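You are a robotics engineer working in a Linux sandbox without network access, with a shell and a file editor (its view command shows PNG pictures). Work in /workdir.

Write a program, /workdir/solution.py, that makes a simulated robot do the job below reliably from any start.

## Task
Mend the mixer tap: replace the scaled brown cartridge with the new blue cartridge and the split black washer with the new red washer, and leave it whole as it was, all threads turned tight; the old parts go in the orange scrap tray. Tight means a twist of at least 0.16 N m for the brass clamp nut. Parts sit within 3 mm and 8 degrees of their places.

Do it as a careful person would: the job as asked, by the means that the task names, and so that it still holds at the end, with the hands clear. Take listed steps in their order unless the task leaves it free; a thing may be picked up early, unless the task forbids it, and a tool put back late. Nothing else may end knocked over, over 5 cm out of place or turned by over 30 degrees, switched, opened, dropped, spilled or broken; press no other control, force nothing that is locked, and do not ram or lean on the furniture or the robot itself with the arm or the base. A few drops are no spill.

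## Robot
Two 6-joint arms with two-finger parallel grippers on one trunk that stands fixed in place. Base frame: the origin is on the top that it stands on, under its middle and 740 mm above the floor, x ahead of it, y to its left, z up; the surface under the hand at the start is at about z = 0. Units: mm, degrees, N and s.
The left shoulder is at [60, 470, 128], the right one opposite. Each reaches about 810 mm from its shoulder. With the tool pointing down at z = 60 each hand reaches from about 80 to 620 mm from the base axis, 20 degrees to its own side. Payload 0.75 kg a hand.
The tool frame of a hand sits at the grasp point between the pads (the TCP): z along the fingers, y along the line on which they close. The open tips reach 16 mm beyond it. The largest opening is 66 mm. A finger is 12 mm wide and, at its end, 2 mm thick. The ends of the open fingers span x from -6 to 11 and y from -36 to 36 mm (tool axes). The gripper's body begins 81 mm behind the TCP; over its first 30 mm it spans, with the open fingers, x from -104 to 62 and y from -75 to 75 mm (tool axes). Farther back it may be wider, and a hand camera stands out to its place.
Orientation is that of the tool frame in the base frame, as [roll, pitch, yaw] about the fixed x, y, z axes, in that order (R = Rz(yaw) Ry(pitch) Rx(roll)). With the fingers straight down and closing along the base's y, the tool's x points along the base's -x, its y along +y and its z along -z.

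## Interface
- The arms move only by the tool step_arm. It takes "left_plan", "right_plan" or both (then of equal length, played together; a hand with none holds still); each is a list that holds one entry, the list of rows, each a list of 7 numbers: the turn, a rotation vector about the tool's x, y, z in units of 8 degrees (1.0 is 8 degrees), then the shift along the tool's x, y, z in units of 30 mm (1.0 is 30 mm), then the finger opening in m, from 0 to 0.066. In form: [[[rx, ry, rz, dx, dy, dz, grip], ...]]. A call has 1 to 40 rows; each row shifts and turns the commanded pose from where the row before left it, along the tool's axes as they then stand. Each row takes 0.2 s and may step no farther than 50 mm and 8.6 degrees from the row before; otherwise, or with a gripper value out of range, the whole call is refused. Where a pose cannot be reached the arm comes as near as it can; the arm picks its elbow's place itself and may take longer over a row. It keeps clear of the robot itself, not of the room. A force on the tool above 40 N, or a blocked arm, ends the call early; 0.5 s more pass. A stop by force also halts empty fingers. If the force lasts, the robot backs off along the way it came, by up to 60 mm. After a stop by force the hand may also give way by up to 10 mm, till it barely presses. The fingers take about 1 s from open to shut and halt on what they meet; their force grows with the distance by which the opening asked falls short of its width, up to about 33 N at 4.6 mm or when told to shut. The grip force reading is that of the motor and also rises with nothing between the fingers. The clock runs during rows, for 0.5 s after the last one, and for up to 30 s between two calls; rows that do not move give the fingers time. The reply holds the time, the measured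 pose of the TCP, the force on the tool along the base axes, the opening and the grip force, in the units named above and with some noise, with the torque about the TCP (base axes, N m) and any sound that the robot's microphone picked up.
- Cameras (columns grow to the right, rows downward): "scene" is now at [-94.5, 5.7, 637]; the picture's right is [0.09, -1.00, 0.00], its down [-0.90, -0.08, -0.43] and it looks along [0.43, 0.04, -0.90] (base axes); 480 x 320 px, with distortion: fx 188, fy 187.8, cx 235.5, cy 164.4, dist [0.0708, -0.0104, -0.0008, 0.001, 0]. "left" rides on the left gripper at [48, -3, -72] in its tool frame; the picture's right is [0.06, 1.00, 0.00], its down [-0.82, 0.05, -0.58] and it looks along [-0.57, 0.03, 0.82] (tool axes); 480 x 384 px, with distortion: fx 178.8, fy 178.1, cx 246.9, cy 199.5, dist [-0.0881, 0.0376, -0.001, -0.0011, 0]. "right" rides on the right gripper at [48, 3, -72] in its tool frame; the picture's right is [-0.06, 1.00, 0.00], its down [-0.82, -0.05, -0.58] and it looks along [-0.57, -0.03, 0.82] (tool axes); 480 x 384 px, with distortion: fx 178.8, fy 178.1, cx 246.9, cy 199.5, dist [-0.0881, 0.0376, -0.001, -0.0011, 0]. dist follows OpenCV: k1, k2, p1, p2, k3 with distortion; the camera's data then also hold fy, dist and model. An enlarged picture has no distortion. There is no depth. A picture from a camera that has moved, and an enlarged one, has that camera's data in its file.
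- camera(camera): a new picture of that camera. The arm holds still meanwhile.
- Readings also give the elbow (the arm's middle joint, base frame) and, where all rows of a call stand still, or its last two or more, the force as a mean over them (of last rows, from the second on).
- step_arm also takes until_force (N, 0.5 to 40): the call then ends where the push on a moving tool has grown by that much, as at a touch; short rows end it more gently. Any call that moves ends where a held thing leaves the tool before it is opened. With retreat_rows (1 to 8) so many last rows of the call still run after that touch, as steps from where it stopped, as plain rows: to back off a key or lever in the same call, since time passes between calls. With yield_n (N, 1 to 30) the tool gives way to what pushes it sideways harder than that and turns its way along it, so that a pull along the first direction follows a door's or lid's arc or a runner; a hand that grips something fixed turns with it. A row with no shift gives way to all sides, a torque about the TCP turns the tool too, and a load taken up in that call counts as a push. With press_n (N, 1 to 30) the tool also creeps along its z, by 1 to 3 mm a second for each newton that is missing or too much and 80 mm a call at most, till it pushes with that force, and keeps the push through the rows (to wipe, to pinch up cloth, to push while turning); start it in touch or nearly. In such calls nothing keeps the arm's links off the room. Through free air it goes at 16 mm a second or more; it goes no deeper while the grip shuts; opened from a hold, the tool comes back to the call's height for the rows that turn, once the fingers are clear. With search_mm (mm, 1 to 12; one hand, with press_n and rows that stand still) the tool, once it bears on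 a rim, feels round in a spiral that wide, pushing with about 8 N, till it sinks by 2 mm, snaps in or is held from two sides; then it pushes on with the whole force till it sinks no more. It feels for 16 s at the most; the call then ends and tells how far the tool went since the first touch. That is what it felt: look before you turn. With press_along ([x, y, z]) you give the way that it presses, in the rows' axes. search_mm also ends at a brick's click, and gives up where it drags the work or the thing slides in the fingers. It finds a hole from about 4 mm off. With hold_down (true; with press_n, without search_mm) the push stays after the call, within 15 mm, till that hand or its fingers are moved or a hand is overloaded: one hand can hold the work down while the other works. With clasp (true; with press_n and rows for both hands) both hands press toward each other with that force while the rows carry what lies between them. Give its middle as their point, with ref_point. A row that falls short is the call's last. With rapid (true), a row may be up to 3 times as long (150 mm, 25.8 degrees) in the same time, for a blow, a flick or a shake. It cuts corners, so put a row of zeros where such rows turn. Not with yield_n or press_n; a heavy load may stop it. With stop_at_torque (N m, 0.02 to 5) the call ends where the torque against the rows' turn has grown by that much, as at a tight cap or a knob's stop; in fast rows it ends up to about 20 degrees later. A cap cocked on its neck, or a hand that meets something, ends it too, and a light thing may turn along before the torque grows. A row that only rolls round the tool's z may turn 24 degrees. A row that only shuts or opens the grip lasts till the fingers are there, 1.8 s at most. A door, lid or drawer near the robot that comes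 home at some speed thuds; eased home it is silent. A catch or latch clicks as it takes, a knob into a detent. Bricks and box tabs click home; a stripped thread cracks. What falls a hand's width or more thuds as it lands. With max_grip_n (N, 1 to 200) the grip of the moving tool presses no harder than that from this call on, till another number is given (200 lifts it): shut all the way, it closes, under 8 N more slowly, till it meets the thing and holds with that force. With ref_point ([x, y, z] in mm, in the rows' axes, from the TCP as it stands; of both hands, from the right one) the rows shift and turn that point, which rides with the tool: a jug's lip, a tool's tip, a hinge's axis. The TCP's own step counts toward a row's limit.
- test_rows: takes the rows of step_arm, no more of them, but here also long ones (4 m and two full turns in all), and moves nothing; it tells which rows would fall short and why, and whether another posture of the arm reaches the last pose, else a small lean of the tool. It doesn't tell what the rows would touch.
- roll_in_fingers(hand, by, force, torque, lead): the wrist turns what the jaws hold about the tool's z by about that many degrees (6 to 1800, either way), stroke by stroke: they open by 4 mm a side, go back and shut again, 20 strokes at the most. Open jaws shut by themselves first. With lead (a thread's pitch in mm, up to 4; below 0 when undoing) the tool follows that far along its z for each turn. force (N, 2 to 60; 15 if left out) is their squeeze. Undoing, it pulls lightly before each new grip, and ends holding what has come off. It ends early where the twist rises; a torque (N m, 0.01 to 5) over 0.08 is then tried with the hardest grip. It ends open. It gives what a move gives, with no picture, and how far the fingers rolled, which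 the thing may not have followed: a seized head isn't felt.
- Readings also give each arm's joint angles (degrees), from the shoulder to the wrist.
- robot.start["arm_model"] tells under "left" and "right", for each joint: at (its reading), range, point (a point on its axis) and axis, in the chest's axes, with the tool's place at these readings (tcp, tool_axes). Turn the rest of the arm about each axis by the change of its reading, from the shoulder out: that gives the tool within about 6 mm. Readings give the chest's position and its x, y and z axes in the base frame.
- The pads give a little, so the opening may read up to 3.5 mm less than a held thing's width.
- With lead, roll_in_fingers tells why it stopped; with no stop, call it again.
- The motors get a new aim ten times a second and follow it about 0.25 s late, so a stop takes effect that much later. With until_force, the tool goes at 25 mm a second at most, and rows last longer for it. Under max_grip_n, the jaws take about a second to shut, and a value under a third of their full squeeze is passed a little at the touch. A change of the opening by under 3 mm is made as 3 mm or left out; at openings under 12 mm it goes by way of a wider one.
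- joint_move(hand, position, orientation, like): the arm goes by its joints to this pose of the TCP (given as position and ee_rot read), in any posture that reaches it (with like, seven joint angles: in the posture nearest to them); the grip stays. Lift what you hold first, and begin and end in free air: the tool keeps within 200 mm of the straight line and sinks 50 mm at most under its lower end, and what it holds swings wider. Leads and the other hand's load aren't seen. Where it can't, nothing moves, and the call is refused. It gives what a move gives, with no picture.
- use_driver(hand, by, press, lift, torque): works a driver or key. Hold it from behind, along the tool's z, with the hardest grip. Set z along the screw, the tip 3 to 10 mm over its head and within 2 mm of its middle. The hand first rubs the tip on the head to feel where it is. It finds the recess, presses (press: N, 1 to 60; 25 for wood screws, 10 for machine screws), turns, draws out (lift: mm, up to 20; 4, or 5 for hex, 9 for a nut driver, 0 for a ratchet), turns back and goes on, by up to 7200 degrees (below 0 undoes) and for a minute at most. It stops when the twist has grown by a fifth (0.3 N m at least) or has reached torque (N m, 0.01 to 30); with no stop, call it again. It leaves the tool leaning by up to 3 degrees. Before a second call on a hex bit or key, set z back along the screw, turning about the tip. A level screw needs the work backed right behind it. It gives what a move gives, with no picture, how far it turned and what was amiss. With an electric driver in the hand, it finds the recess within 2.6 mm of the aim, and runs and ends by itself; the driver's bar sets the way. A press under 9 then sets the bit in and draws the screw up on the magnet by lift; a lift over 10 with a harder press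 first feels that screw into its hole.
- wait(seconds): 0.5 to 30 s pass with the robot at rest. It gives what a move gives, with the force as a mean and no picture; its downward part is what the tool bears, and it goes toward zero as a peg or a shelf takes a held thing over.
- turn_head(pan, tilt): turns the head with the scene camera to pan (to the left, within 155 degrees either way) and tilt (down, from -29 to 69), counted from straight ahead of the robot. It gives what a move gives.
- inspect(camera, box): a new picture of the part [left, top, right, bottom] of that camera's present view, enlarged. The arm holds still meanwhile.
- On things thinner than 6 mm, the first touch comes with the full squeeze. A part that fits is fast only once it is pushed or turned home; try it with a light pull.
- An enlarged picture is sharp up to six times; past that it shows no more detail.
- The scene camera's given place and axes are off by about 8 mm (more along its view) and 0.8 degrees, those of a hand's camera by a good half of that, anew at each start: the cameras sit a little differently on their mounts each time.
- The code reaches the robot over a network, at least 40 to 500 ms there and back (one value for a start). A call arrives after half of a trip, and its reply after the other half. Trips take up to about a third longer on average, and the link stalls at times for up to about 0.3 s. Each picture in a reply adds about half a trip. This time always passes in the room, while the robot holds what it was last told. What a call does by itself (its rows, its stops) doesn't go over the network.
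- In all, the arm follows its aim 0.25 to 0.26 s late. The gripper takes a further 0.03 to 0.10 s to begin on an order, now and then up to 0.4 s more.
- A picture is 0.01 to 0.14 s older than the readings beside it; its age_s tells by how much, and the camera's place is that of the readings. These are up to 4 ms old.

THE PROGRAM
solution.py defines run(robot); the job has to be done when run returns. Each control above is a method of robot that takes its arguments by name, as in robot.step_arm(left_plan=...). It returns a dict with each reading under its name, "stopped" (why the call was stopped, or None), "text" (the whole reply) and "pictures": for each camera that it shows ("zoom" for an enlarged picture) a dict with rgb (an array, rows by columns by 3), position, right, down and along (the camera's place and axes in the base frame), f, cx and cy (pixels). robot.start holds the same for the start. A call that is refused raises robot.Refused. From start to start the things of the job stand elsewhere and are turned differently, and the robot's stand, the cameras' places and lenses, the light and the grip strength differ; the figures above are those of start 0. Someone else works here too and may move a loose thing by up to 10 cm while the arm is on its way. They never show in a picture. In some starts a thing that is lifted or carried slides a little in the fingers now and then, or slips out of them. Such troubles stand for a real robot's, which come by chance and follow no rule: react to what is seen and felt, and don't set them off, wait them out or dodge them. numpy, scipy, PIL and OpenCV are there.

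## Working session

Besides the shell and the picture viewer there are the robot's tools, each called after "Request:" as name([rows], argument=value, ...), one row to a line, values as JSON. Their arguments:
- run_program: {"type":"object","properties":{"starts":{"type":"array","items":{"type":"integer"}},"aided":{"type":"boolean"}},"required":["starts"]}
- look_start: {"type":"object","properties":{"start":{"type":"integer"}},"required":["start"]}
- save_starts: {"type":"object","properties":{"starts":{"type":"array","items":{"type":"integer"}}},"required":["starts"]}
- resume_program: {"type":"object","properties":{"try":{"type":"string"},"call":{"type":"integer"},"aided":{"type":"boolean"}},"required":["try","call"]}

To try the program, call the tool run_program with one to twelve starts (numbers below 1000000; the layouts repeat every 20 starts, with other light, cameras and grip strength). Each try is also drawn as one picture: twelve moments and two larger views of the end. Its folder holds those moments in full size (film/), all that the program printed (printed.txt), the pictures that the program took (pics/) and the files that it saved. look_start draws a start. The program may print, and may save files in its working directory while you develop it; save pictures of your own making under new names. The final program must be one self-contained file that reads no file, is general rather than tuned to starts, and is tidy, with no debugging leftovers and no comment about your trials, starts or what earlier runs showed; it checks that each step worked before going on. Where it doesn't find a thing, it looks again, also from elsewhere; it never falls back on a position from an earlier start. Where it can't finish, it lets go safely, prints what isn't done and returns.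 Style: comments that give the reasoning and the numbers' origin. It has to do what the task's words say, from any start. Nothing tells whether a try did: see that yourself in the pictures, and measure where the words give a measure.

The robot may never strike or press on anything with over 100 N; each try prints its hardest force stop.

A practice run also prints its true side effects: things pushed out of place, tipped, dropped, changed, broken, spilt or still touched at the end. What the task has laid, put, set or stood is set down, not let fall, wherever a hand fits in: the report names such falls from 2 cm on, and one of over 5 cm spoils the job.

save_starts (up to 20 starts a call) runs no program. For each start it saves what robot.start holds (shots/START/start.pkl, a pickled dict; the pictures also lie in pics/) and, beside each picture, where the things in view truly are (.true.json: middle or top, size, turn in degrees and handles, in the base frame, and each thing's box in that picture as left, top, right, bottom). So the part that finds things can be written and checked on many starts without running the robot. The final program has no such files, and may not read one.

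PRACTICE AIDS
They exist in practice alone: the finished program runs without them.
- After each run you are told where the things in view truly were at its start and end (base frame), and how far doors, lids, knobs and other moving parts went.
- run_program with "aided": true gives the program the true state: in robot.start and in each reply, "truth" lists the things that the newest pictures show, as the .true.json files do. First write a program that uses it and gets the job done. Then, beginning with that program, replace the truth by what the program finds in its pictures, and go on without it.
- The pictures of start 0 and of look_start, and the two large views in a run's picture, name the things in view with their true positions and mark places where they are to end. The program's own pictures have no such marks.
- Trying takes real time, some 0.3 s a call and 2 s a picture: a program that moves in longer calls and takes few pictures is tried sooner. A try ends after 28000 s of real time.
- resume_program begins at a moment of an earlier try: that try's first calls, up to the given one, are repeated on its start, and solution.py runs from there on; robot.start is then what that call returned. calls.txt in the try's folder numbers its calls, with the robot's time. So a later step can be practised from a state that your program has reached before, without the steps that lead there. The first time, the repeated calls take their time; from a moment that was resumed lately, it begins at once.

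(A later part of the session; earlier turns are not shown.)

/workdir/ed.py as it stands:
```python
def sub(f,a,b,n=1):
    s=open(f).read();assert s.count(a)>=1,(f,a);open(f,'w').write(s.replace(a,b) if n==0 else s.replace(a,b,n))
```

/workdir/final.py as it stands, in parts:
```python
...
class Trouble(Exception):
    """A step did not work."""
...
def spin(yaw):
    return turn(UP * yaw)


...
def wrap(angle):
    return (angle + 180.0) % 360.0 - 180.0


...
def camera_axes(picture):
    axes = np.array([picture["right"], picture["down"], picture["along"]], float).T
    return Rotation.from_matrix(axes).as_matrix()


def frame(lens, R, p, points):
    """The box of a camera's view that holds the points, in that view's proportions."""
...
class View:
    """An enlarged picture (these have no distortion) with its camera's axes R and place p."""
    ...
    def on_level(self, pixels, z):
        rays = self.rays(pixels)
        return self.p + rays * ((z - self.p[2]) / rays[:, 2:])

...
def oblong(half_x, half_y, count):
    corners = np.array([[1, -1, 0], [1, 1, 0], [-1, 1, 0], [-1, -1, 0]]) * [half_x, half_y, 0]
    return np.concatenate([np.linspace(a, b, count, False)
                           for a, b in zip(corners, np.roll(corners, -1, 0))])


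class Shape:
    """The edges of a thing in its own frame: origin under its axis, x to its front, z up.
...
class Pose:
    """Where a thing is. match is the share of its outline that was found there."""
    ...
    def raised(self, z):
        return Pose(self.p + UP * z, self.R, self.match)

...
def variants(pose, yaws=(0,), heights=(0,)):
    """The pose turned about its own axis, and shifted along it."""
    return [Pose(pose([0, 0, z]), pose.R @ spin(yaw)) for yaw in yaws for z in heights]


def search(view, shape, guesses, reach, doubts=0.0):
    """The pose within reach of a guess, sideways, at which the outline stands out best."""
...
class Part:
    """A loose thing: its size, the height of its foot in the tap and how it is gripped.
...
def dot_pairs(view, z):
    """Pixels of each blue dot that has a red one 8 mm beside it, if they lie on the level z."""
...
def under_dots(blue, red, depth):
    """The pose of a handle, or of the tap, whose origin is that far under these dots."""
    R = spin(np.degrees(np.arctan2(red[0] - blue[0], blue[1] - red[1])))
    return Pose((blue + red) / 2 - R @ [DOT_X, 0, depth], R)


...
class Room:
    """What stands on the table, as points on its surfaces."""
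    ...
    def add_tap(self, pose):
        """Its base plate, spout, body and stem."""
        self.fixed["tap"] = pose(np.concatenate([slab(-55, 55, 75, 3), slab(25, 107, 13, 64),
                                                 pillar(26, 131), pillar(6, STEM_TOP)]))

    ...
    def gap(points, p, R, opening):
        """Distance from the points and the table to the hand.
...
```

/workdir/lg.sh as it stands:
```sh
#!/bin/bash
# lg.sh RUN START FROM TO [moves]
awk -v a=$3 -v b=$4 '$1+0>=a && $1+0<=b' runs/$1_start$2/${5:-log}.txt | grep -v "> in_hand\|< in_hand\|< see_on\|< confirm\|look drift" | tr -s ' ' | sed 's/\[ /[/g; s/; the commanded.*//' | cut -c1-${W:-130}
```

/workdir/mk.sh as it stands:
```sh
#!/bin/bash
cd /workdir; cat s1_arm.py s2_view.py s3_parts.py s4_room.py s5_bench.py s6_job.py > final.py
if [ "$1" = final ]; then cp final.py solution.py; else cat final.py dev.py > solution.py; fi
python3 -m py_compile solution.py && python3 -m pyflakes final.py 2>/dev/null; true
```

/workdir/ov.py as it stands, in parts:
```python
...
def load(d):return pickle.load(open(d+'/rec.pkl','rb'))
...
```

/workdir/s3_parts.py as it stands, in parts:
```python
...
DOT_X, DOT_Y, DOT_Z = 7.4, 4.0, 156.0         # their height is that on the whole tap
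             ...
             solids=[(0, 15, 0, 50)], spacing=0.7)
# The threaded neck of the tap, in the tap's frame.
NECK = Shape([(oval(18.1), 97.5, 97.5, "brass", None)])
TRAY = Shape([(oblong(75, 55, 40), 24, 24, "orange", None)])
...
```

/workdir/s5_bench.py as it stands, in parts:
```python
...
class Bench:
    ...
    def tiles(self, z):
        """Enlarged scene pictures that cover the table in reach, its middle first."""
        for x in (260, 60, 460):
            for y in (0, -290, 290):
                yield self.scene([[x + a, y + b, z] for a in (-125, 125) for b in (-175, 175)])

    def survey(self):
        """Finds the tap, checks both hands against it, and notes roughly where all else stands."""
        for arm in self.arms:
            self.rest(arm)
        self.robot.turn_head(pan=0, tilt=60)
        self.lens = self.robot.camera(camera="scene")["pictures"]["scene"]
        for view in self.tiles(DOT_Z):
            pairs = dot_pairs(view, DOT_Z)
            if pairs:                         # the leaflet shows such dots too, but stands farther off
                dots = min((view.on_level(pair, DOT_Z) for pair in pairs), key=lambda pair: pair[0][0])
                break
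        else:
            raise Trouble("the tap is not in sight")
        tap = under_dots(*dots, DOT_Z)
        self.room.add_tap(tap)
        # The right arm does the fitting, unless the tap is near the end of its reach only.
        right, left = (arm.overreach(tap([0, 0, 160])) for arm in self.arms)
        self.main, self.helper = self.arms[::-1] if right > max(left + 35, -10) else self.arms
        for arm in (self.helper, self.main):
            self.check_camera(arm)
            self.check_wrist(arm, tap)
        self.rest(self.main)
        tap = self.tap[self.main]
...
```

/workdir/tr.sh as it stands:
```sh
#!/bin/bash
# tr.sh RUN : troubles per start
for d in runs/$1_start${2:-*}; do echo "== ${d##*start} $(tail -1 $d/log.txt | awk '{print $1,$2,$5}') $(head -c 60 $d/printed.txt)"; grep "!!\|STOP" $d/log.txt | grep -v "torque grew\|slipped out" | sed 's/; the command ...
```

Request:
run_program(starts=[15,6,18,11], aided=true)

```text
start 15: the program ran to its end; ended at 359 s after 281 calls; force stops 0; side effects: none; picture: runs/051_start15/film.png
truly, at the start (base frame, mm): new blue cartridge middle [162.0, -269.0, 41.0], turned -73.0 degrees; new red washer middle [319.0, -309.0, 4.0], turned 0.0 degrees; chrome shroud middle [330.0, -50.0, 108.0], turned -90.0 degrees; mixer handle middle [299.0, -50.0, 145.0], turned -90.0 degrees; scrap tray top [286.0, 219.0, 4.0], turned -112.0 degrees; orange scrap tray middle [286.0, 219.0, 13.0], turned -112.0 degrees; leaflet middle [578.0, -180.0, 133.0], turned -80.0 degrees
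truly, at the end (base frame, mm): new blue cartridge middle [162.0, -269.0, 41.0], turned -73.0 degrees; new red washer middle [325.0, -204.0, 4.0], turned -180.0 degrees; chrome shroud middle [330.0, -50.0, 108.0], turned -90.0 degrees; mixer handle middle [299.0, -50.0, 145.0], turned -90.0 degrees; scrap tray top [286.0, 219.0, 4.0], turned -112.0 degrees; leaflet middle [578.0, -180.0, 133.0], turned -80.0 degrees; orange scrap tray middle [286.0, 219.0, 13.0], turned -112.0 degrees

start 6: the program ran to its end; ended at 467 s after 405 calls; force stops 0; side effects: none; picture: runs/051_start6/film.png
truly, at the start (base frame, mm): new blue cartridge middle [141.0, -213.0, 41.0], turned 115.0 degrees; new red washer middle [216.0, -268.0, 4.0], turned -72.0 degrees; chrome shroud middle [180.0, -50.0, 108.0], turned -90.0 degrees; mixer handle middle [149.0, -50.0, 145.0], turned -90.0 degrees; scrap tray top [147.0, 260.0, 4.0], turned -95.0 degrees; leaflet middle [459.0, -134.0, 133.0], turned -72.0 degrees; orange scrap tray middle [147.0, 260.0, 13.0], turned -95.0 degrees
truly, at the end (base frame, mm):

start 18: the program ran to its end; ended at 384 s after 320 calls; force stops 1, the hardest at 48 N; side effects: none; picture: runs/051_start18/film.png
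truly, at the start (base frame, mm): new blue cartridge middle [320.0, -150.0, 41.0], turned 13.0 degrees; new red washer middle [440.0, 58.0, 4.0], turned -19.0 degrees; chrome shroud middle [330.0, 0.0, 108.0], turned -90.0 degrees; mixer handle middle [299.0, 0.0, 145.0], turned -90.0 degrees; scrap tray top [212.0, 212.0, 4.0], turned -98.0 degrees; orange scrap tray middle [212.0, 212.0, 13.0], turned -98.0 degrees; leaflet middle [636.0, 20.0, 133.0], turned -84.0 degrees
truly, at the end (base frame, mm): new blue cartridge middle [320.0, -150.0, 41.0], turned 13.0 degrees; new red washer middle [419.0, -152.0, 4.0], turned 180.0 degrees; chrome shroud middle [330.0, 0.0, 108.0], turned -90.0 degrees; mixer handle middle [299.0, 0.0, 145.0], turned -90.0 degrees; scrap tray top [212.0, 212.0, 4.0], turned -98.0 degrees; leaflet middle [636.0, 20.0, 133.0], turned -84.0 degrees; orange scrap tray middle [212.0, 212.0, 13.0], turned -98.0 degrees

start 11: the program ran to its end; ended at 394 s after 331 calls; force stops 0; side effects: none; picture: runs/051_start11/film.png
truly, at the start (base frame, mm): new blue cartridge middle [377.0, -132.0, 41.0], turned 72.0 degrees; new red washer middle [252.0, -215.0, 4.0], turned 10.0 degrees; chrome shroud middle [280.0, -50.0, 108.0], turned -90.0 degrees; mixer handle middle [249.0, -50.0, 145.0], turned -90.0 degrees; scrap tray top [386.0, 223.0, 4.0], turned -89.0 degrees; orange scrap tray middle [386.0, 223.0, 13.0], turned -89.0 degrees; leaflet middle [568.0, 68.0, 133.0], turned -86.0 degrees
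truly, at the end (base frame, mm): new blue cartridge middle [377.0, -132.0, 41.0], turned 72.0 degrees; new red washer middle [277.0, -215.0, 4.0], turned -165.0 degrees; chrome shroud middle [280.0, -50.0, 108.0], turned -90.0 degrees; mixer handle middle [249.0, -50.0, 145.0], turned -90.0 degrees; scrap tray top [386.0, 223.0, 4.0], turned -89.0 degrees; orange scrap tray middle [386.0, 223.0, 13.0], turned -89.0 degrees; leaflet middle [568.0, 68.0, 133.0], turned -86.0 degrees
```

```bash
cd /workdir && for s in 15 6 18 11; do echo == $s; grep "!!\|STOP\|T new red" runs/051_start$s/log.txt | tr -s ' ' | sed 's/\[ /[/g' | awk '/T new red/{if(want){print; want=0}; next} /EDGE set/{want=1} {print}' | cut -c1-100; done
```

```text
== 15
 71 98 !! EDGE set True
 75 108 T new red washer [332.0, -198.0, 15.0] y -90.0 t 90 [-6.0, 37.0]
 122 160 !! pick Trouble the new washer has gone from under the hand
 122 160 !! fetch Trouble the new washer has gone from under the hand
 147 190 !! EDGE fetched
 177 230 STOP stopped in row 4 (right hand): the held thing left the tool; the commanded pose is now
 178 232 !! pick Trouble the new washer slipped out of the fingers
 178 232 !! EDGE fail the new washer slipped out of the fingers
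 216 281 !! EDGE set True
 220 287 T new red washer [352.0, -243.0, 15.0] y -120.0 t 90 [0.0, 31.0]
 267 343 !! EDGE fetched
== 6
 66 86 !! EDGE set True
 70 96 T new red washer [263.0, -278.0, 15.0] y 106.0 t 90 [-6.0, 37.0]
 86 112 !! put Trouble the hand cannot bring the new washer to its place
 86 112 !! stand_by Trouble the hand cannot bring the new washer to its place
 86 112 !! fetch Trouble the hand cannot bring the new washer to its place
 117 150 !! EDGE fetched
 162 208 !! EDGE set True
 166 218 T new red washer [41.0, -155.0, 15.0] y -44.0 t 90 [-6.0, 37.0]
 185 237 !! put Trouble the hand cannot bring the new washer to its place
 185 237 !! stand_by Trouble the hand cannot bring the new washer to its place
 185 237 !! fetch Trouble the hand cannot bring the new washer to its place
 209 269 !! pick Trouble the new washer has gone from under the hand
 209 269 !! fetch Trouble the new washer has gone from under the hand
 232 292 !! EDGE fetched
 282 353 !! EDGE set True
 296 366 T new red washer [137.0, 95.0, 4.0] y -149.0 t 180 [0.0, 8.0]
 342 404 !! pick Trouble the hand does not get to the new washer
 342 404 !! fetch Trouble the hand does not get to the new washer
 391 450 !! EDGE fetched
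== 18
 66 83 !! EDGE set True
 70 89 T new red washer [347.0, 207.0, 15.0] y 151.0 t 90 [-6.0, 37.0]
 91 113 STOP stopped in row 6 (left hand): the force on the tool passed its limit at 48 N (the readi
 118 144 !! EDGE fetched
 160 198 !! EDGE set True
 164 208 T new red washer [191.0, -98.0, 15.0] y 90.0 t 90 [-6.0, 37.0]
 212 260 !! EDGE fetched
 254 311 !! EDGE set True
 258 320 T new red washer [218.0, -197.0, 15.0] y -119.0 t 90 [-6.0, 37.0]
 307 370 !! EDGE fetched
== 11
 60 74 !! EDGE set True
 64 80 T new red washer [183.0, -198.0, 15.0] y -136.0 t 90 [0.0, 31.0]
 108 129 !! EDGE fetched
 158 188 !! EDGE set True
 162 197 T new red washer [270.0, -217.0, 15.0] y -119.0 t 90 [0.0, 31.0]
 220 264 !! EDGE fetched
 268 320 !! EDGE set True
 272 327 T new red washer [334.0, -234.0, 15.0] y -179.0 t 90 [-6.0, 37.0]
 318 380 !! EDGE fetched
```

```bash
cd /workdir; W=150 ./lg.sh 051 18 83 100 | grep -v "fit#.*t90.0 m0.[0-3]" | head -30; W=170 ./lg.sh 051 18 87 93 moves
```

```text
 83 102 fit#27 s0.78 P[349.8 213.2 15.2] y-119 t88.2 m0.74 d [0.1 0.3 -0.5] rot [0.1 -0.1 0.0]
 84 105 shut l 27.4 at [348.7 212.8 26.5] yaw 61
 85 105 T new red washer [346.0, 207.0, 16.0] y 151.0 t 90 [-6.0, 37.0]
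 85 105 fit#28 s0.80 P[348.8 212.8 16.1] y61 t88.9 m0.71 d [-0.1 -0.5 0.3] rot [0.7 -0.4 -0.1]
 86 106 > stand_by l (l r)
 86 106 > put l P[163.2 60.8 13.7] y15 t55.0 m0.00
 87 106 T new red washer [346.0, 206.0, 45.0] y 151.0 t 90 [24.0, 66.0]
 87 106 fit#29 s0.71 P[348.3 211.5 46.5] y60 t90.7 m0.83 d [-0.0 -0.5 1.1] rot [2.0 0.1 -0.0]
 90 111 T new red washer [158.0, 58.0, 193.0] y 124.0 t 125 [174.0, 213.0]
 90 111 fit#30 s0.83 P[163.1 61.3 194.5] y14 t55.5 m0.83 d [0.2 -0.5 0.0] rot [0.7 0.2 -0.6]
 91 113 STOP stopped in row 6 (left hand): the force on the tool passed its limit at 48 N (the readings are from after the stop)
 92 114 push 0 to [168.9 62.5 84.5] err [0.3 -3.5 6.5] F [-4.9 7.2 8.4] op 27.4
 95 118 > locate r new washer
 95 118 > confirm r new washer P[163.5 57.2 13.7] y14 t55.1 m0.83
 100 126 T new red washer [188.0, 46.0, 4.0] y -170.0 t 180 [0.0, 8.0]
88 l to [348.4 211.7 205.0] d [0.0 0.0 148.7] err [-0.8 0.7 -1.2] rot [0.0 0.0 0.0] push None F [1.3 -1.1 -5.8] lag [-0.20 -0.78 -0.28 0.07 0.22 0.02]
89 l to [168.9 62.5 205.0] d [-178.7 -149.9 1.2] err [-0.4 0.8 -2.6] rot [0.9 -0.4 -0.4] push None F [-6.8 10.0 -2.9] lag [0.20 0.78 -0.28 0.17 0.22 -0.25]
92 l to [168.9 62.5 84.5] d [-5.2 5.6 0.0] err [0.3 -3.5 6.5] rot [-2.2 -0.6 -1.9] push 0 F [-4.9 7.2 8.4] lag [0.08 1.12 0.39 -0.43 0.05 2.45]
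93 l to [169.2 59.0 91.7] d [0.0 0.0 0.7] err [-1.6 0.5 1.5] rot [-0.6 -0.0 -0.9] push None F [-7.4 11.3 4.1] lag [0.20 0.78 -0.28 -0.17 0.22 0.25]
```

```bash
cd /workdir && python3 - <<'E'
import pickle,numpy as np,final as F
R=pickle.load(open('runs/051_start18/rec.pkl','rb'))
p,Rh,op,q=R[30]['v']['hand']; print(np.round(Rh,2))
tap=F.Pose([333,4,0],F.spin(180))
room=F.Room([]);room.add_tap(tap)
handle=F.Part("handle",F.HANDLE,22,21,135,3,None,lever=83)
for z in (120,100,91,80,60,30):
    P=np.array([168.9,62.5,z])
    print(z,{k:round(F.Room.gap(v,P,Rh,27),1) for k,v in {**room.fixed,'handle on tap':tap.raised(135)(handle.cloud)}.items()})
E
```

```text
[[-0.79 -0.26 -0.55]
 [-0.21  0.97 -0.15]
 [ 0.57 -0.   -0.82]]
120 {'post': np.float64(122.8), 'tap': np.float64(47.6), 'handle on tap': np.float64(7.8)}
100 {'post': np.float64(107.9), 'tap': np.float64(46.6), 'handle on tap': np.float64(0.0)}
91 {'post': np.float64(98.9), 'tap': np.float64(38.1), 'handle on tap': np.float64(0.0)}
80 {'post': np.float64(87.9), 'tap': np.float64(28.2), 'handle on tap': np.float64(0.0)}
60 {'post': np.float64(67.9), 'tap': np.float64(14.7), 'handle on tap': np.float64(0.0)}
30 {'post': np.float64(37.9), 'tap': np.float64(10.1), 'handle on tap': np.float64(18.3)}
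```

```bash
cd /workdir && ./mk.sh && mkdir -p old/v052 && cp s?_*.py dev.py old/v052/ && grep -n "^INJ" solution.py && awk 'length>110' final.py | wc -l
```

```text
1878:INJ=dict(p=0.0,most=1,only=('new cartridge',),rng=None,done=0)
0
```

Request:
run_program(starts=[224,225,226,227,228,229,230,231,232,233,234,235])

```text
start 224: the program ran to its end; ended at 724 s after 591 calls; force stops 0; side effects: none; picture: runs/052_start224/film.png
truly, at the start (base frame, mm): new blue cartridge middle [245.0, -234.0, 41.0], turned 122.0 degrees; new red washer middle [323.0, -104.0, 4.0], turned -51.0 degrees; chrome shroud middle [330.0, 50.0, 108.0], turned -90.0 degrees; mixer handle middle [300.0, 50.0, 145.0], turned -90.0 degrees; scrap tray top [180.0, 213.0, 4.0], turned -63.0 degrees; orange scrap tray middle [180.0, 213.0, 13.0], turned -63.0 degrees; leaflet middle [577.0, 112.0, 133.0], turned -110.0 degrees
truly, at the end (base frame, mm): new blue cartridge middle [328.0, 50.0, 107.0], turned -89.0 degrees; new red washer middle [329.0, 50.0, 120.0], turned -52.0 degrees; chrome shroud middle [330.0, 50.0, 108.0], turned -91.0 degrees; mixer handle middle [300.0, 49.0, 145.0], turned -88.0 degrees; scaled brown cartridge middle [191.0, 189.0, 45.0], turned -123.0 degrees; split black washer middle [165.0, 238.0, 8.0], turned -150.0 degrees; scrap tray top [180.0, 213.0, 4.0], turned -63.0 degrees; orange scrap tray middle [180.0, 213.0, 13.0], turned -63.0 degrees
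The tap is mended, and the old parts are in the tray.

start 225: the program ran to its end; ended at 787 s after 600 calls; force stops 0; side effects: none; picture: runs/052_start225/film.png
truly, at the start (base frame, mm): new blue cartridge middle [101.0, -144.0, 41.0], turned 82.0 degrees; new red washer middle [373.0, -112.0, 4.0], turned -155.0 degrees; chrome shroud middle [330.0, 0.0, 108.0], turned -90.0 degrees; mixer handle middle [299.0, 0.0, 145.0], turned -90.0 degrees; scrap tray top [176.0, 138.0, 4.0], turned -69.0 degrees; orange scrap tray middle [176.0, 138.0, 13.0], turned -69.0 degrees; leaflet middle [529.0, 85.0, 133.0], turned -89.0 degrees
truly, at the end (base frame, mm): new red washer middle [329.0, 0.0, 120.0], turned -61.0 degrees; chrome shroud middle [330.0, 0.0, 108.0], turned -90.0 degrees; mixer handle middle [300.0, 2.0, 145.0], turned -94.0 degrees; scaled brown cartridge middle [187.0, 111.0, 45.0], turned -137.0 degrees; split black washer middle [166.0, 164.0, 8.0], turned -165.0 degrees; scrap tray top [176.0, 138.0, 4.0], turned -69.0 degrees; orange scrap tray middle [176.0, 138.0, 13.0], turned -69.0 degrees
The tap is mended, and the old parts are in the tray.

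start 226: the program ran to its end; ended at 612 s after 491 calls; force stops 0; side effects: none; picture: runs/052_start226/film.png
truly, at the start (base frame, mm): new blue cartridge middle [141.0, -213.0, 41.0], turned 115.0 degrees; new red washer middle [216.0, -268.0, 4.0], turned -72.0 degrees; chrome shroud middle [180.0, -50.0, 108.0], turned -90.0 degrees; mixer handle middle [149.0, -50.0, 145.0], turned -90.0 degrees; scrap tray top [147.0, 260.0, 4.0], turned -95.0 degrees; leaflet middle [459.0, -134.0, 133.0], turned -72.0 degrees; orange scrap tray middle [147.0, 260.0, 13.0], turned -95.0 degrees
truly, at the end (base frame, mm): new blue cartridge middle [179.0, -50.0, 107.0], turned -89.0 degrees; new red washer middle [180.0, -51.0, 120.0], turned -118.0 degrees; chrome shroud middle [180.0, -50.0, 108.0], turned -89.0 degrees; mixer handle middle [149.0, -50.0, 145.0], turned -89.0 degrees; scaled brown cartridge middle [136.0, 227.0, 45.0], turned -29.0 degrees; split black washer middle [141.0, 287.0, 8.0], turned -180.0 degrees; scrap tray top [138.0, 258.0, 4.0], turned -95.0 degrees; orange scrap tray middle [138.0, 258.0, 13.0], turned -95.0 degrees; leaflet middle [459.0, -134.0, 133.0], turned -72.0 degrees
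The tap is mended, and the old parts are in the tray.

start 227: the program ran to its end; ended at 864 s after 581 calls; force stops 0; side effects: none; picture: runs/052_start227/film.png
truly, at the start (base frame, mm): new blue cartridge middle [237.0, 75.0, 41.0], turned 101.0 degrees; new red washer middle [76.0, -253.0, 4.0], turned 8.0 degrees; chrome shroud middle [180.0, -50.0, 108.0], turned -90.0 degrees; mixer handle middle [149.0, -50.0, 145.0], turned -90.0 degrees; scrap tray top [193.0, 217.0, 4.0], turned -125.0 degrees; leaflet middle [412.0, -37.0, 133.0], turned -94.0 degrees; orange scrap tray middle [193.0, 217.0, 13.0], turned -125.0 degrees
truly, at the end (base frame, mm): new blue cartridge middle [178.0, -50.0, 107.0], turned -90.0 degrees; chrome shroud middle [180.0, -50.0, 108.0], turned -90.0 degrees; mixer handle middle [149.0, -50.0, 145.0], turned -90.0 degrees; scaled brown cartridge middle [175.0, 192.0, 45.0], turned -76.0 degrees; split black washer middle [214.0, 235.0, 8.0], turned -60.0 degrees; scrap tray top [193.0, 217.0, 4.0], turned -125.0 degrees; orange scrap tray middle [193.0, 217.0, 13.0], turned -125.0 degrees; leaflet middle [412.0, -37.0, 133.0], turned -94.0 degrees
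The tap is mended, and the old parts are in the tray.

start 228: the program ran to its end; ended at 684 s after 587 calls; force stops 0; side effects: none; picture: runs/052_start228/film.png
truly, at the start (base frame, mm): new blue cartridge middle [416.0, -177.0, 41.0], turned 123.0 degrees; new red washer middle [278.0, -239.0, 4.0], turned -155.0 degrees; chrome shroud middle [330.0, -100.0, 108.0], turned -90.0 degrees; mixer handle middle [299.0, -100.0, 145.0], turned -90.0 degrees; scrap tray top [287.0, 160.0, 4.0], turned -74.0 degrees; leaflet middle [670.0, -227.0, 133.0], turned -92.0 degrees; orange scrap tray middle [287.0, 160.0, 13.0], turned -74.0 degrees
truly, at the end (base frame, mm): new blue cartridge middle [328.0, -100.0, 107.0], turned -88.0 degrees; chrome shroud middle [330.0, -100.0, 108.0], turned -90.0 degrees; mixer handle middle [299.0, -101.0, 145.0], turned -88.0 degrees; scaled brown cartridge middle [299.0, 141.0, 45.0], turned -134.0 degrees; split black washer middle [283.0, 199.0, 8.0], turned -122.0 degrees; scrap tray top [292.0, 167.0, 4.0], turned -76.0 degrees; orange scrap tray middle [292.0, 167.0, 13.0], turned -76.0 degrees
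The tap is mended, and the old parts are in the tray.

start 229: the program ran to its end; ended at 725 s after 564 calls; force stops 0; side effects: none; picture: runs/052_start229/film.png
truly, at the start (base frame, mm): new blue cartridge middle [157.0, -159.0, 41.0], turned -97.0 degrees; new red washer middle [301.0, -284.0, 4.0], turned -8.0 degrees; chrome shroud middle [330.0, -50.0, 108.0], turned -90.0 degrees; mixer handle middle [299.0, -50.0, 145.0], turned -90.0 degrees; scrap tray top [260.0, 108.0, 4.0], turned -127.0 degrees; orange scrap tray middle [260.0, 108.0, 13.0], turned -127.0 degrees; leaflet middle [561.0, -25.0, 133.0], turned -75.0 degrees
truly, at the end (base frame, mm): new blue cartridge middle [328.0, -50.0, 107.0], turned -91.0 degrees; new red washer middle [329.0, -51.0, 120.0], turned -10.0 degrees; chrome shroud middle [330.0, -50.0, 108.0], turned -90.0 degrees; mixer handle middle [299.0, -49.0, 145.0], turned -91.0 degrees; scaled brown cartridge middle [242.0, 78.0, 45.0], turned -71.0 degrees; split black washer middle [280.0, 126.0, 8.0], turned -62.0 degrees; scrap tray top [262.0, 100.0, 4.0], turned -127.0 degrees; orange scrap tray middle [262.0, 100.0, 13.0], turned -127.0 degrees
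The tap is mended, and the old parts are in the tray.

start 230: the program ran to its end; ended at 146 s after 116 calls; force stops 0; side effects: none; picture: runs/052_start230/film.png
truly, at the start (base frame, mm): new blue cartridge middle [143.0, -43.0, 41.0], turned -92.0 degrees; new red washer middle [375.0, -165.0, 4.0], turned 98.0 degrees; chrome shroud middle [330.0, 0.0, 108.0], turned -90.0 degrees; mixer handle middle [299.0, 0.0, 145.0], turned -90.0 degrees; scrap tray top [194.0, 145.0, 4.0], turned -112.0 degrees; orange scrap tray middle [194.0, 145.0, 13.0], turned -112.0 degrees; leaflet middle [600.0, -8.0, 133.0], turned -74.0 degrees
truly, at the end (base frame, mm): new blue cartridge middle [143.0, -43.0, 41.0], turned -92.0 degrees; new red washer middle [375.0, -165.0, 4.0], turned 98.0 degrees; chrome shroud middle [330.0, 0.0, 108.0], turned -90.0 degrees; mixer handle middle [299.0, 0.0, 145.0], turned -90.0 degrees; scrap tray top [194.0, 145.0, 4.0], turned -112.0 degrees; orange scrap tray middle [194.0, 145.0, 13.0], turned -112.0 degrees
Could not find the tap, because the left camera cannot sight the tap.
Not done: find the tap, take off the handle, take off the shroud, take off the nut, scrap the old washer, scrap the old cartridge, fit the new cartridge, fit the new washer, fit the nut, fit the shroud, fit the handle.

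start 231: the program ran to its end; ended at 749 s after 520 calls; force stops 0; side effects: none; picture: runs/052_start231/film.png
truly, at the start (base frame, mm): new blue cartridge middle [377.0, -132.0, 41.0], turned 72.0 degrees; new red washer middle [252.0, -215.0, 4.0], turned 10.0 degrees; chrome shroud middle [280.0, -50.0, 108.0], turned -90.0 degrees; mixer handle middle [249.0, -50.0, 145.0], turned -90.0 degrees; scrap tray top [386.0, 223.0, 4.0], turned -89.0 degrees; orange scrap tray middle [386.0, 223.0, 13.0], turned -89.0 degrees; leaflet middle [568.0, 68.0, 133.0], turned -86.0 degrees
truly, at the end (base frame, mm): new blue cartridge middle [278.0, -50.0, 107.0], turned -90.0 degrees; new red washer middle [280.0, -50.0, 120.0], turned 8.0 degrees; chrome shroud middle [280.0, -50.0, 108.0], turned -90.0 degrees; mixer handle middle [250.0, -49.0, 145.0], turned -91.0 degrees; scaled brown cartridge middle [388.0, 194.0, 45.0], turned -140.0 degrees; split black washer middle [386.0, 253.0, 8.0], turned 0.0 degrees; scrap tray top [388.0, 223.0, 4.0], turned -90.0 degrees; orange scrap tray middle [388.0, 223.0, 13.0], turned -90.0 degrees
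The tap is mended, and the old parts are in the tray.

start 232: the program ran to its end; ended at 651 s after 560 calls; force stops 1, the hardest at 40 N; side effects: none; picture: runs/052_start232/film.png
truly, at the start (base frame, mm): new blue cartridge middle [61.0, -126.0, 41.0], turned -164.0 degrees; new red washer middle [80.0, -29.0, 4.0], turned 107.0 degrees; chrome shroud middle [230.0, 0.0, 108.0], turned -90.0 degrees; mixer handle middle [199.0, 0.0, 145.0], turned -90.0 degrees; scrap tray top [162.0, 278.0, 4.0], turned -80.0 degrees; leaflet middle [433.0, -40.0, 133.0], turned -99.0 degrees; orange scrap tray middle [162.0, 278.0, 13.0], turned -80.0 degrees
truly, at the end (base frame, mm): chrome shroud middle [230.0, 0.0, 108.0], turned -90.0 degrees; mixer handle middle [200.0, 1.0, 145.0], turned -91.0 degrees; scaled brown cartridge middle [166.0, 248.0, 45.0], turned -135.0 degrees; split black washer middle [159.0, 306.0, 8.0], turned -165.0 degrees; scrap tray top [163.0, 278.0, 4.0], turned -80.0 degrees; orange scrap tray middle [163.0, 278.0, 13.0], turned -80.0 degrees; leaflet middle [433.0, -40.0, 133.0], turned -99.0 degrees
The tap is mended, and the old parts are in the tray.

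start 233: the program ran to its end; ended at 764 s after 606 calls; force stops 0; side effects: none; picture: runs/052_start233/film.png
truly, at the start (base frame, mm): new blue cartridge middle [150.0, -126.0, 41.0], turned -114.0 degrees; new red washer middle [180.0, -229.0, 4.0], turned 1.0 degrees; chrome shroud middle [280.0, -50.0, 108.0], turned -90.0 degrees; mixer handle middle [249.0, -50.0, 145.0], turned -90.0 degrees; scrap tray top [327.0, 245.0, 4.0], turned -94.0 degrees; orange scrap tray middle [327.0, 245.0, 13.0], turned -94.0 degrees; leaflet middle [554.0, -162.0, 133.0], turned -104.0 degrees
truly, at the end (base frame, mm): new blue cartridge middle [278.0, -50.0, 107.0], turned -91.0 degrees; new red washer middle [279.0, -50.0, 120.0], turned -2.0 degrees; chrome shroud middle [280.0, -50.0, 108.0], turned -90.0 degrees; mixer handle middle [249.0, -49.0, 145.0], turned -91.0 degrees; scaled brown cartridge middle [324.0, 217.0, 45.0], turned -149.0 degrees; split black washer middle [327.0, 273.0, 8.0], turned 180.0 degrees; scrap tray top [330.0, 245.0, 4.0], turned -94.0 degrees; orange scrap tray middle [330.0, 245.0, 13.0], turned -94.0 degrees; leaflet middle [554.0, -162.0, 133.0], turned -104.0 degrees
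The tap is mended, and the old parts are in the tray.

start 234: the program ran to its end; ended at 920 s after 590 calls; force stops 0; side effects: none; picture: runs/052_start234/film.png
truly, at the start (base frame, mm): new blue cartridge middle [234.0, -266.0, 41.0], turned 173.0 degrees; new red washer middle [269.0, -368.0, 4.0], turned -87.0 degrees; chrome shroud middle [230.0, -100.0, 108.0], turned -90.0 degrees; mixer handle middle [199.0, -100.0, 145.0], turned -90.0 degrees; scrap tray top [112.0, 204.0, 4.0], turned -67.0 degrees; leaflet middle [428.0, -218.0, 133.0], turned -86.0 degrees
truly, at the end (base frame, mm): chrome shroud middle [230.0, -100.0, 108.0], turned -91.0 degrees; mixer handle middle [199.0, -100.0, 145.0], turned -90.0 degrees; scaled brown cartridge middle [125.0, 178.0, 45.0], turned -148.0 degrees; split black washer middle [105.0, 235.0, 8.0], turned -150.0 degrees; scrap tray top [113.0, 205.0, 4.0], turned -68.0 degrees; orange scrap tray middle [113.0, 205.0, 13.0], turned -68.0 degrees; leaflet middle [428.0, -218.0, 133.0], turned -86.0 degrees
The tap is mended, and the old parts are in the tray.

start 235: the program ran to its end; ended at 274 s after 167 calls; force stops 0; side effects: none; picture: runs/052_start235/film.png
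truly, at the start (base frame, mm): new blue cartridge middle [162.0, -269.0, 41.0], turned -73.0 degrees; new red washer middle [319.0, -309.0, 4.0], turned 0.0 degrees; chrome shroud middle [330.0, -50.0, 108.0], turned -90.0 degrees; mixer handle middle [299.0, -50.0, 145.0], turned -90.0 degrees; scrap tray top [286.0, 219.0, 4.0], turned -112.0 degrees; orange scrap tray middle [286.0, 219.0, 13.0], turned -112.0 degrees; leaflet middle [578.0, -180.0, 133.0], turned -80.0 degrees
truly, at the end (base frame, mm): new blue cartridge middle [162.0, -269.0, 41.0], turned -73.0 degrees; new red washer middle [319.0, -309.0, 4.0], turned 0.0 degrees; chrome shroud middle [330.0, -50.0, 108.0], turned -90.0 degrees; mixer handle middle [470.0, -110.0, 48.0], turned -127.0 degrees; scaled brown cartridge middle [328.0, -50.0, 107.0], turned -90.0 degrees; scrap tray top [286.0, 219.0, 4.0], turned -112.0 degrees; orange scrap tray middle [286.0, 219.0, 13.0], turned -112.0 degrees; leaflet middle [578.0, -180.0, 133.0], turned -80.0 degrees
Could not take off the handle, because the handle is not in sight.
Not done: take off the handle, take off the shroud, take off the nut, scrap the old washer, scrap the old cartridge, fit the new cartridge, fit the new washer, fit the nut, fit the shroud, fit the handle.
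```

```bash
cd /workdir && W=120 ./tr.sh 052
```

```text
== 224 591 724 806 The tap is mended, and the old parts are in the tray.
== 225 600 787 874 The tap is mended, and the old parts are in the tray.
== 226 491 612 694 The tap is mended, and the old parts are in the tray.
== 227 581 864 948 The tap is mended, and the old parts are in the tray.
308 !! pick the new washer has gone from under the hand
== 228 587 684 765 The tap is mended, and the old parts are in the tray.
== 229 564 725 802 The tap is mended, and the old parts are in the tray.
== 230 116 146 134 Could not find the tap, because the left camera cannot sight
22 !! check_wrist the left camera cannot sight the tap
44 !! check_wrist the left camera cannot sight the tap
67 !! check_wrist the left camera cannot sight the tap
90 !! check_wrist the left camera cannot sight the tap
113 !! check_wrist the left camera cannot sight the tap
== 231 520 749 816 The tap is mended, and the old parts are in the tray.
== 232 560 650 715 The tap is mended, and the old parts are in the tray.
203 STOP the force on the tool passed its limit at 40 N
203 !! pull the old cartridge does not come off
== 233 606 764 837 The tap is mended, and the old parts are in the tray.
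== 234 590 919 1003 The tap is mended, and the old parts are in the tray.
== 235 167 274 239 Could not take off the handle, because the handle is not in 
48 STOP the held thing left the tool
76 !! locate the handle is not in sight
104 !! locate the handle is not in sight
136 !! locate the handle is not in sight
164 !! locate the handle is not in sight
```

```bash
cd /workdir; W=140 ./lg.sh 052 230 0 24; ls runs/052_start230/pics | head -24 | tr '\n' ' '; echo; W=140 ./lg.sh 052 235 34 52; W=150 ./lg.sh 052 235 44 49 moves
```

```text
 0 0 > survey
 5 6 > check_camera l
 7 8 fit#0 s1.00 P[194.8 343.6 242.7] y-124 t179.0 m1.00 d [-0.1 -0.1 0.8] rot [-0.3 -0.0 0.2]
 7 8 > check_wrist l P[106.2 -32.5 0.0] y9 t0.0 m0.00
 22 28 !! check_wrist Trouble the left camera cannot sight the tap
 22 28 !! survey Trouble the left camera cannot sight the tap
 22 28 > free_hands
 24 30 > survey
000_left.json 000_left.png 000_right.json 000_right.png 000_scene.json 000_scene.png 005_scene.json 005_scene.png 006_zoom.json 006_zoom.png 008_zoom.json 008_zoom.png 012_zoom.json 012_zoom.png 014_zoom.json 014_zoom.png 017_zoom.json 017_zoom.png 020_zoom.json 020_zoom.png 024_zoom.json 024_zoom.png 026_zoom.json 026_zoom.png 
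 38 58 fit#4 s0.99 P[324.5 -44.0 135.6] y-180 t0.0 m1.00 d [0.1 -0.5 1.9] rot [-0.0 0.0 -0.1]
 38 58 < see_seated P[324.5 -44.0 135.6] y-180 t0.0 m1.00
 43 65 shut r 42.9 at [327.9 -43.8 154.1] yaw 1
 44 65 fit#5 s1.00 P[324.7 -43.9 135.7] y-180 t0.1 m1.00 d [0.2 0.0 0.1] rot [-0.0 -0.1 0.0]
 44 65 > pull r 156.00
 45 68 HEARD heard: pop
 45 68 push 0 to [328.2 -43.9 176.4] err [-1.2 -0.5 -5.0] F [-6.4 -6.8 -6.0] op 42.9
 45 68 < take_off True
 45 68 > stand_by r (r)
 45 68 > put r P[180.0 -140.0 0.0] y-180 t0.0 m0.00
 46 68 fit#6 s1.00 P[323.7 -44.3 153.2] y-180 t0.4 m1.00 d [0.4 0.1 0.1] rot [-0.0 -0.0 -0.0]
 48 72 STOP stopped in row 6 (right hand): the held thing left the tool
 48 72 HEARD heard: thud
 49 74 !! put Trouble the handle slipped out of the fingers
 49 74 !! stand_by Trouble the handle slipped out of the fingers
 49 74 !! park Trouble the handle slipped out of the fingers
 49 74 > free_hands
 51 78 > park handle
 51 78 > take_off r handle
 51 78 < take_off False
 51 78 > locate r handle
 52 79 > confirm r handle P[207.5 -120.7 0.0] y0 t0.0 m0.00
45 r to [328.2 -43.9 176.4] d [0.0 0.0 22.3] err [-1.2 -0.5 -5.0] rot [-0.2 0.4 -0.1] push 0 F [-6.4 -6.8 -6.0] lag [0.08 0.67 -1.20 -0.16 0.78 -0.09]
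47 r to [327.4 -44.2 205.0] d [0.0 0.0 33.4] err [-1.4 -1.3 1.2] rot [0.0 0.0 0.0] push None F [-9.5 -13.1 -5.2] lag [0.02 0.78 -0.28 -0.10 0.22 -0.04
```

View /workdir/runs/052_start235/film.png

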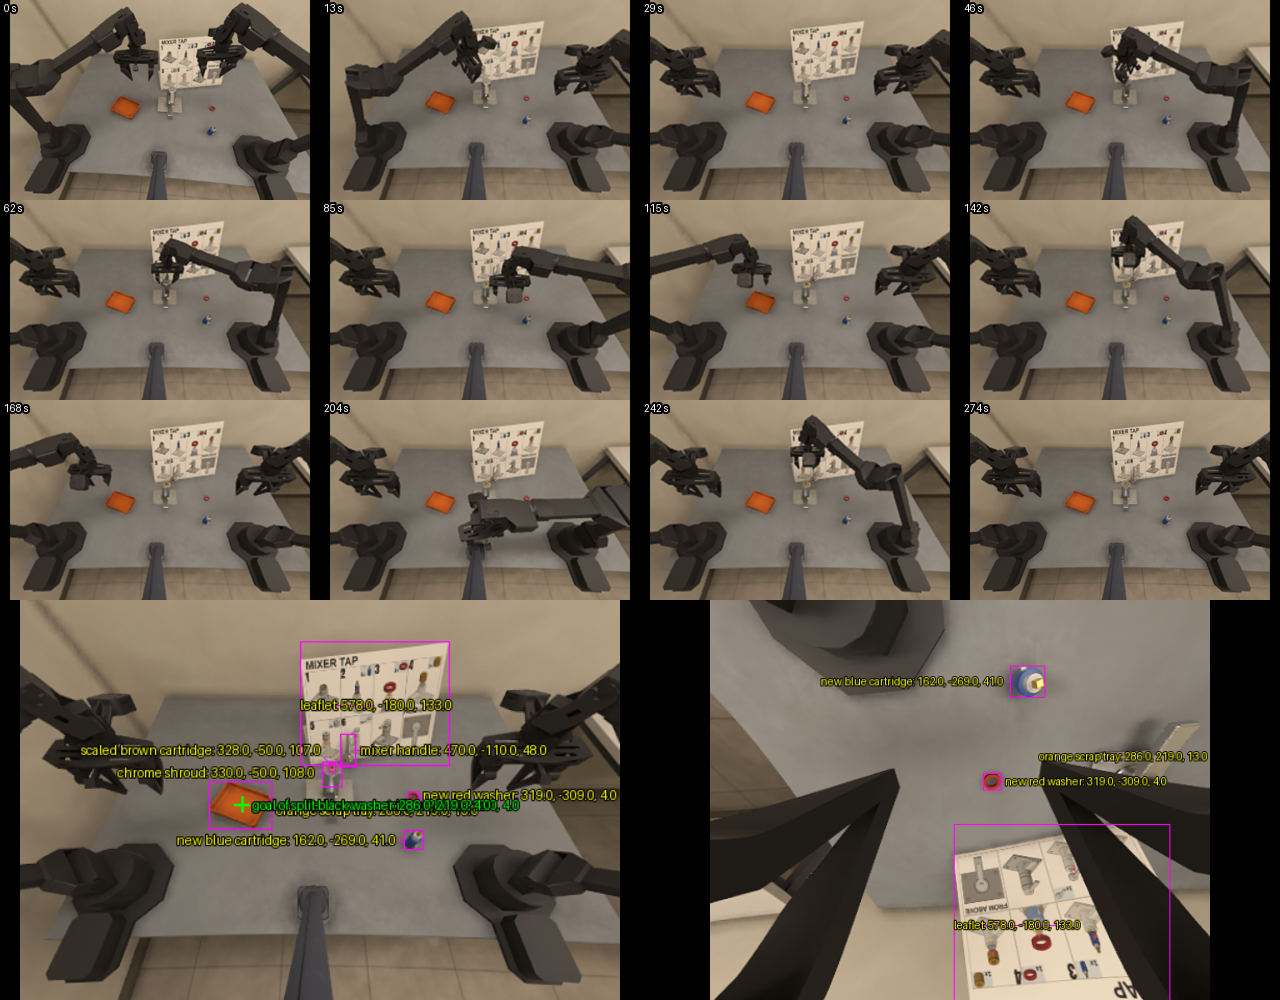

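```bash
cd /workdir && cat > /tmp/dots.py <<'E'
import json,numpy as np,cv2,sys
sys.path.insert(0,'/workdir')
import final as F
from PIL import Image
d='runs/052_start230/pics/006_zoom'
j=json.load(open(d+'.json'));j['rgb']=np.array(Image.open(d+'.png').convert('RGB'))
print({k:v for k,v in j.items() if k!='rgb'})
v=F.View(j,F.camera_axes(j),np.array(j['position'],float))
im=j['rgb'].copy();crops=[]
for pair in F.dot_pairs(v,156):
    print(pair.round(),v.on_level(pair,156).round())
    c=pair.mean(0).astype(int);crops.append(cv2.resize(im[max(0,c[1]-35):c[1]+35,max(0,c[0]-35):c[0]+35],(im.shape[0],)*2,interpolation=cv2.INTER_NEAREST))
Image.fromarray(np.hstack([im]+crops)).resize((1200,int(1200*im.shape[0]/(im.shape[1]+len(crops)*im.shape[0])))).save('/tmp/m.png')
E
python3 /tmp/dots.py
```

```text
{'position': [-88.1, -0.1, 642.5], 'right': [-0.001, -1.0, 0.0], 'down': [-0.8658, 0.0009, -0.5003], 'along': [0.5003, -0.0005, -0.8658], 'f': 728.9, 'cx': 242.1, 'cy': 220.9, 'age_s': 0.016}
[[244.  93.]
 [235.  93.]] [[320.  -2. 156.]
 [320.   6. 156.]]
[[279. 318.]
 [292. 316.]] [[113. -27. 156.]
 [114. -36. 156.]]
```

View /tmp/m.png

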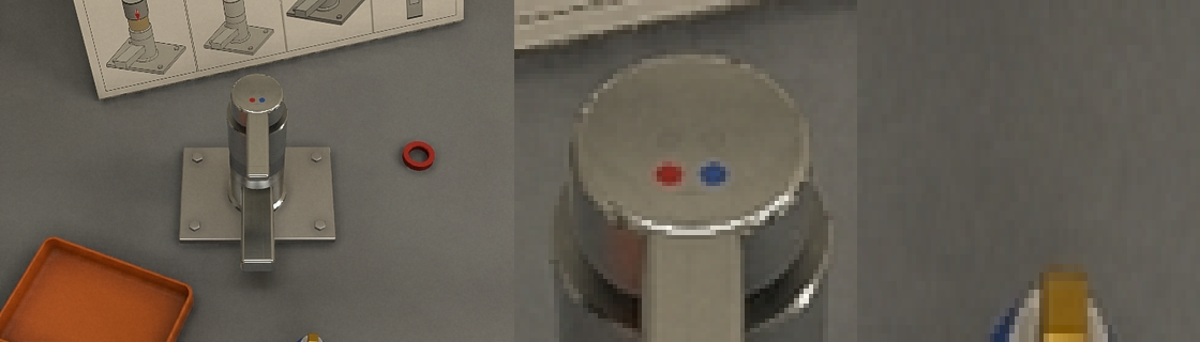

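```bash
cd /workdir && cat > /tmp/plate.py <<'E'
import json,numpy as np,cv2,sys,glob,time
sys.path.insert(0,'/workdir')
import final as F
from PIL import Image
PLATE=F.Shape([(F.oblong(55,75,30),6,6,"any",None)],solids=[(0,26,0,156)])
T=[];X=[];t0=time.time();n=0
for d in sorted(glob.glob('runs/0[345]*_start*')):
    fs=sorted(glob.glob(d+'/pics/00[5-8]_zoom.json'))
    if not fs:continue
    j=json.load(open(fs[0]))
    if j['position'][2]<600:continue
    j['rgb']=np.array(Image.open(fs[0][:-4]+'png').convert('RGB'))
    v=F.View(j,F.camera_axes(j),np.array(j['position'],float));res=[]
    for pair in F.dot_pairs(v,156):
        pose=F.under_dots(*v.on_level(pair,156),156)
        r=F.search(v,PLATE,F.variants(pose,range(-24,25,3)),14);n+=1
        ok=abs(F.wrap(pose.yaw-180))<30 and 165<pose.p[0]<350 and -120<pose.p[1]<70
        (T if ok else X).append((round(r.match,2),d[5:],pose.p[:2].round(),round(F.wrap(pose.yaw-180)),round(F.wrap(r.yaw-180))))
        res.append(ok)
    if sum(res)!=1:print('true pairs',sum(res),d)
T.sort(key=lambda x:x[0]);X.sort(key=lambda x:-x[0])
print(len(T),len(X),(time.time()-t0)/n);print(*T[:5],sep='\n');print('median',T[len(T)//2][0],'yaw err dots',max(abs(t[3]) for t in T),'plate',max(abs(t[4]) for t in T));print(*X[:6],sep='\n')
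E
python3 /tmp/plate.py
```

```text
185 1 0.11059891023943501
(np.float64(0.61), '031_start13', array([293., -47.]), 1, 1)
(np.float64(0.61), '036_start13', array([293., -47.]), 1, 1)
(np.float64(0.64), '037_start13', array([293., -46.]), 2, 2)
(np.float64(0.66), '041_start55', array([314., -42.]), 1, 1)
(np.float64(0.66), '044_start130', array([347.,   6.]), 0, 0)
median 0.83 yaw err dots 3 plate 2
(-1.0, '052_start230', array([106., -32.]), -171, 165)
```

```bash
cd /workdir && cat > /tmp/e6.py <<'E'
import sys; sys.path.insert(0,'/workdir')
from ed import sub
f='s5_bench.py'
sub(f,'''        self.robot.turn_head(pan=0, tilt=60)
        self.lens = self.robot.camera(camera="scene")["pictures"]["scene"]
        for view in self.tiles(DOT_Z):
            pairs = dot_pairs(view, DOT_Z)
            if pairs:                         # the leaflet shows such dots too, but stands farther off
                dots = min((view.on_level(pair, DOT_Z) for pair in pairs), key=lambda pair: pair[0][0])
                break
        else:
            raise Trouble("the tap is not in sight")
        tap = under_dots(*dots, DOT_Z)
''','''        dots, view = self.spot_tap()
        tap = under_dots(*dots, DOT_Z)
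''')
sub(f,'''    def survey(self):
''','''    def spot_tap(self):
        """The dots on the tap's handle, and the scene picture that shows them.

        A glimpse of the new cartridge can pass for them, but has no base plate under it. The
        leaflet shows such dots too, but stands farther off.
        """
        for pan, least in ((0, 0.45), (12, 0.35), (-12, 0.2)):
            self.robot.turn_head(pan=pan, tilt=60)
            self.lens = self.robot.camera(camera="scene")["pictures"]["scene"]
            for view in self.tiles(DOT_Z):
                found = [view.on_level(pair, DOT_Z) for pair in dot_pairs(view, DOT_Z)]
                for dots in sorted(found, key=lambda dots: dots[0][0]):
                    guesses = variants(under_dots(*dots, DOT_Z), range(-9, 10, 3))
                    if search(view, PLATE, guesses, 14).match > least:
                        return dots, view
        raise Trouble("the tap is not in sight")

    def survey(self):
''')
sub('s3_parts.py','''# The threaded neck of the tap, in the tap's frame.
''','''# The base plate and the threaded neck of the tap, in the tap's frame.
PLATE = Shape([(oblong(55, 75, 30), 6, 6, "any", None)], solids=[(0, 26, 0, DOT_Z)])
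''')
E
python3 /tmp/e6.py && ./mk.sh && sed -i 's/range(-24,25,3)/range(-9,10,3)/' /tmp/plate.py && python3 /tmp/plate.py | head -3
```

```text
185 1 0.07117231302363898
(np.float64(0.61), '031_start13', array([293., -47.]), 1, 1)
(np.float64(0.61), '036_start13', array([293., -47.]), 1, 1)
```

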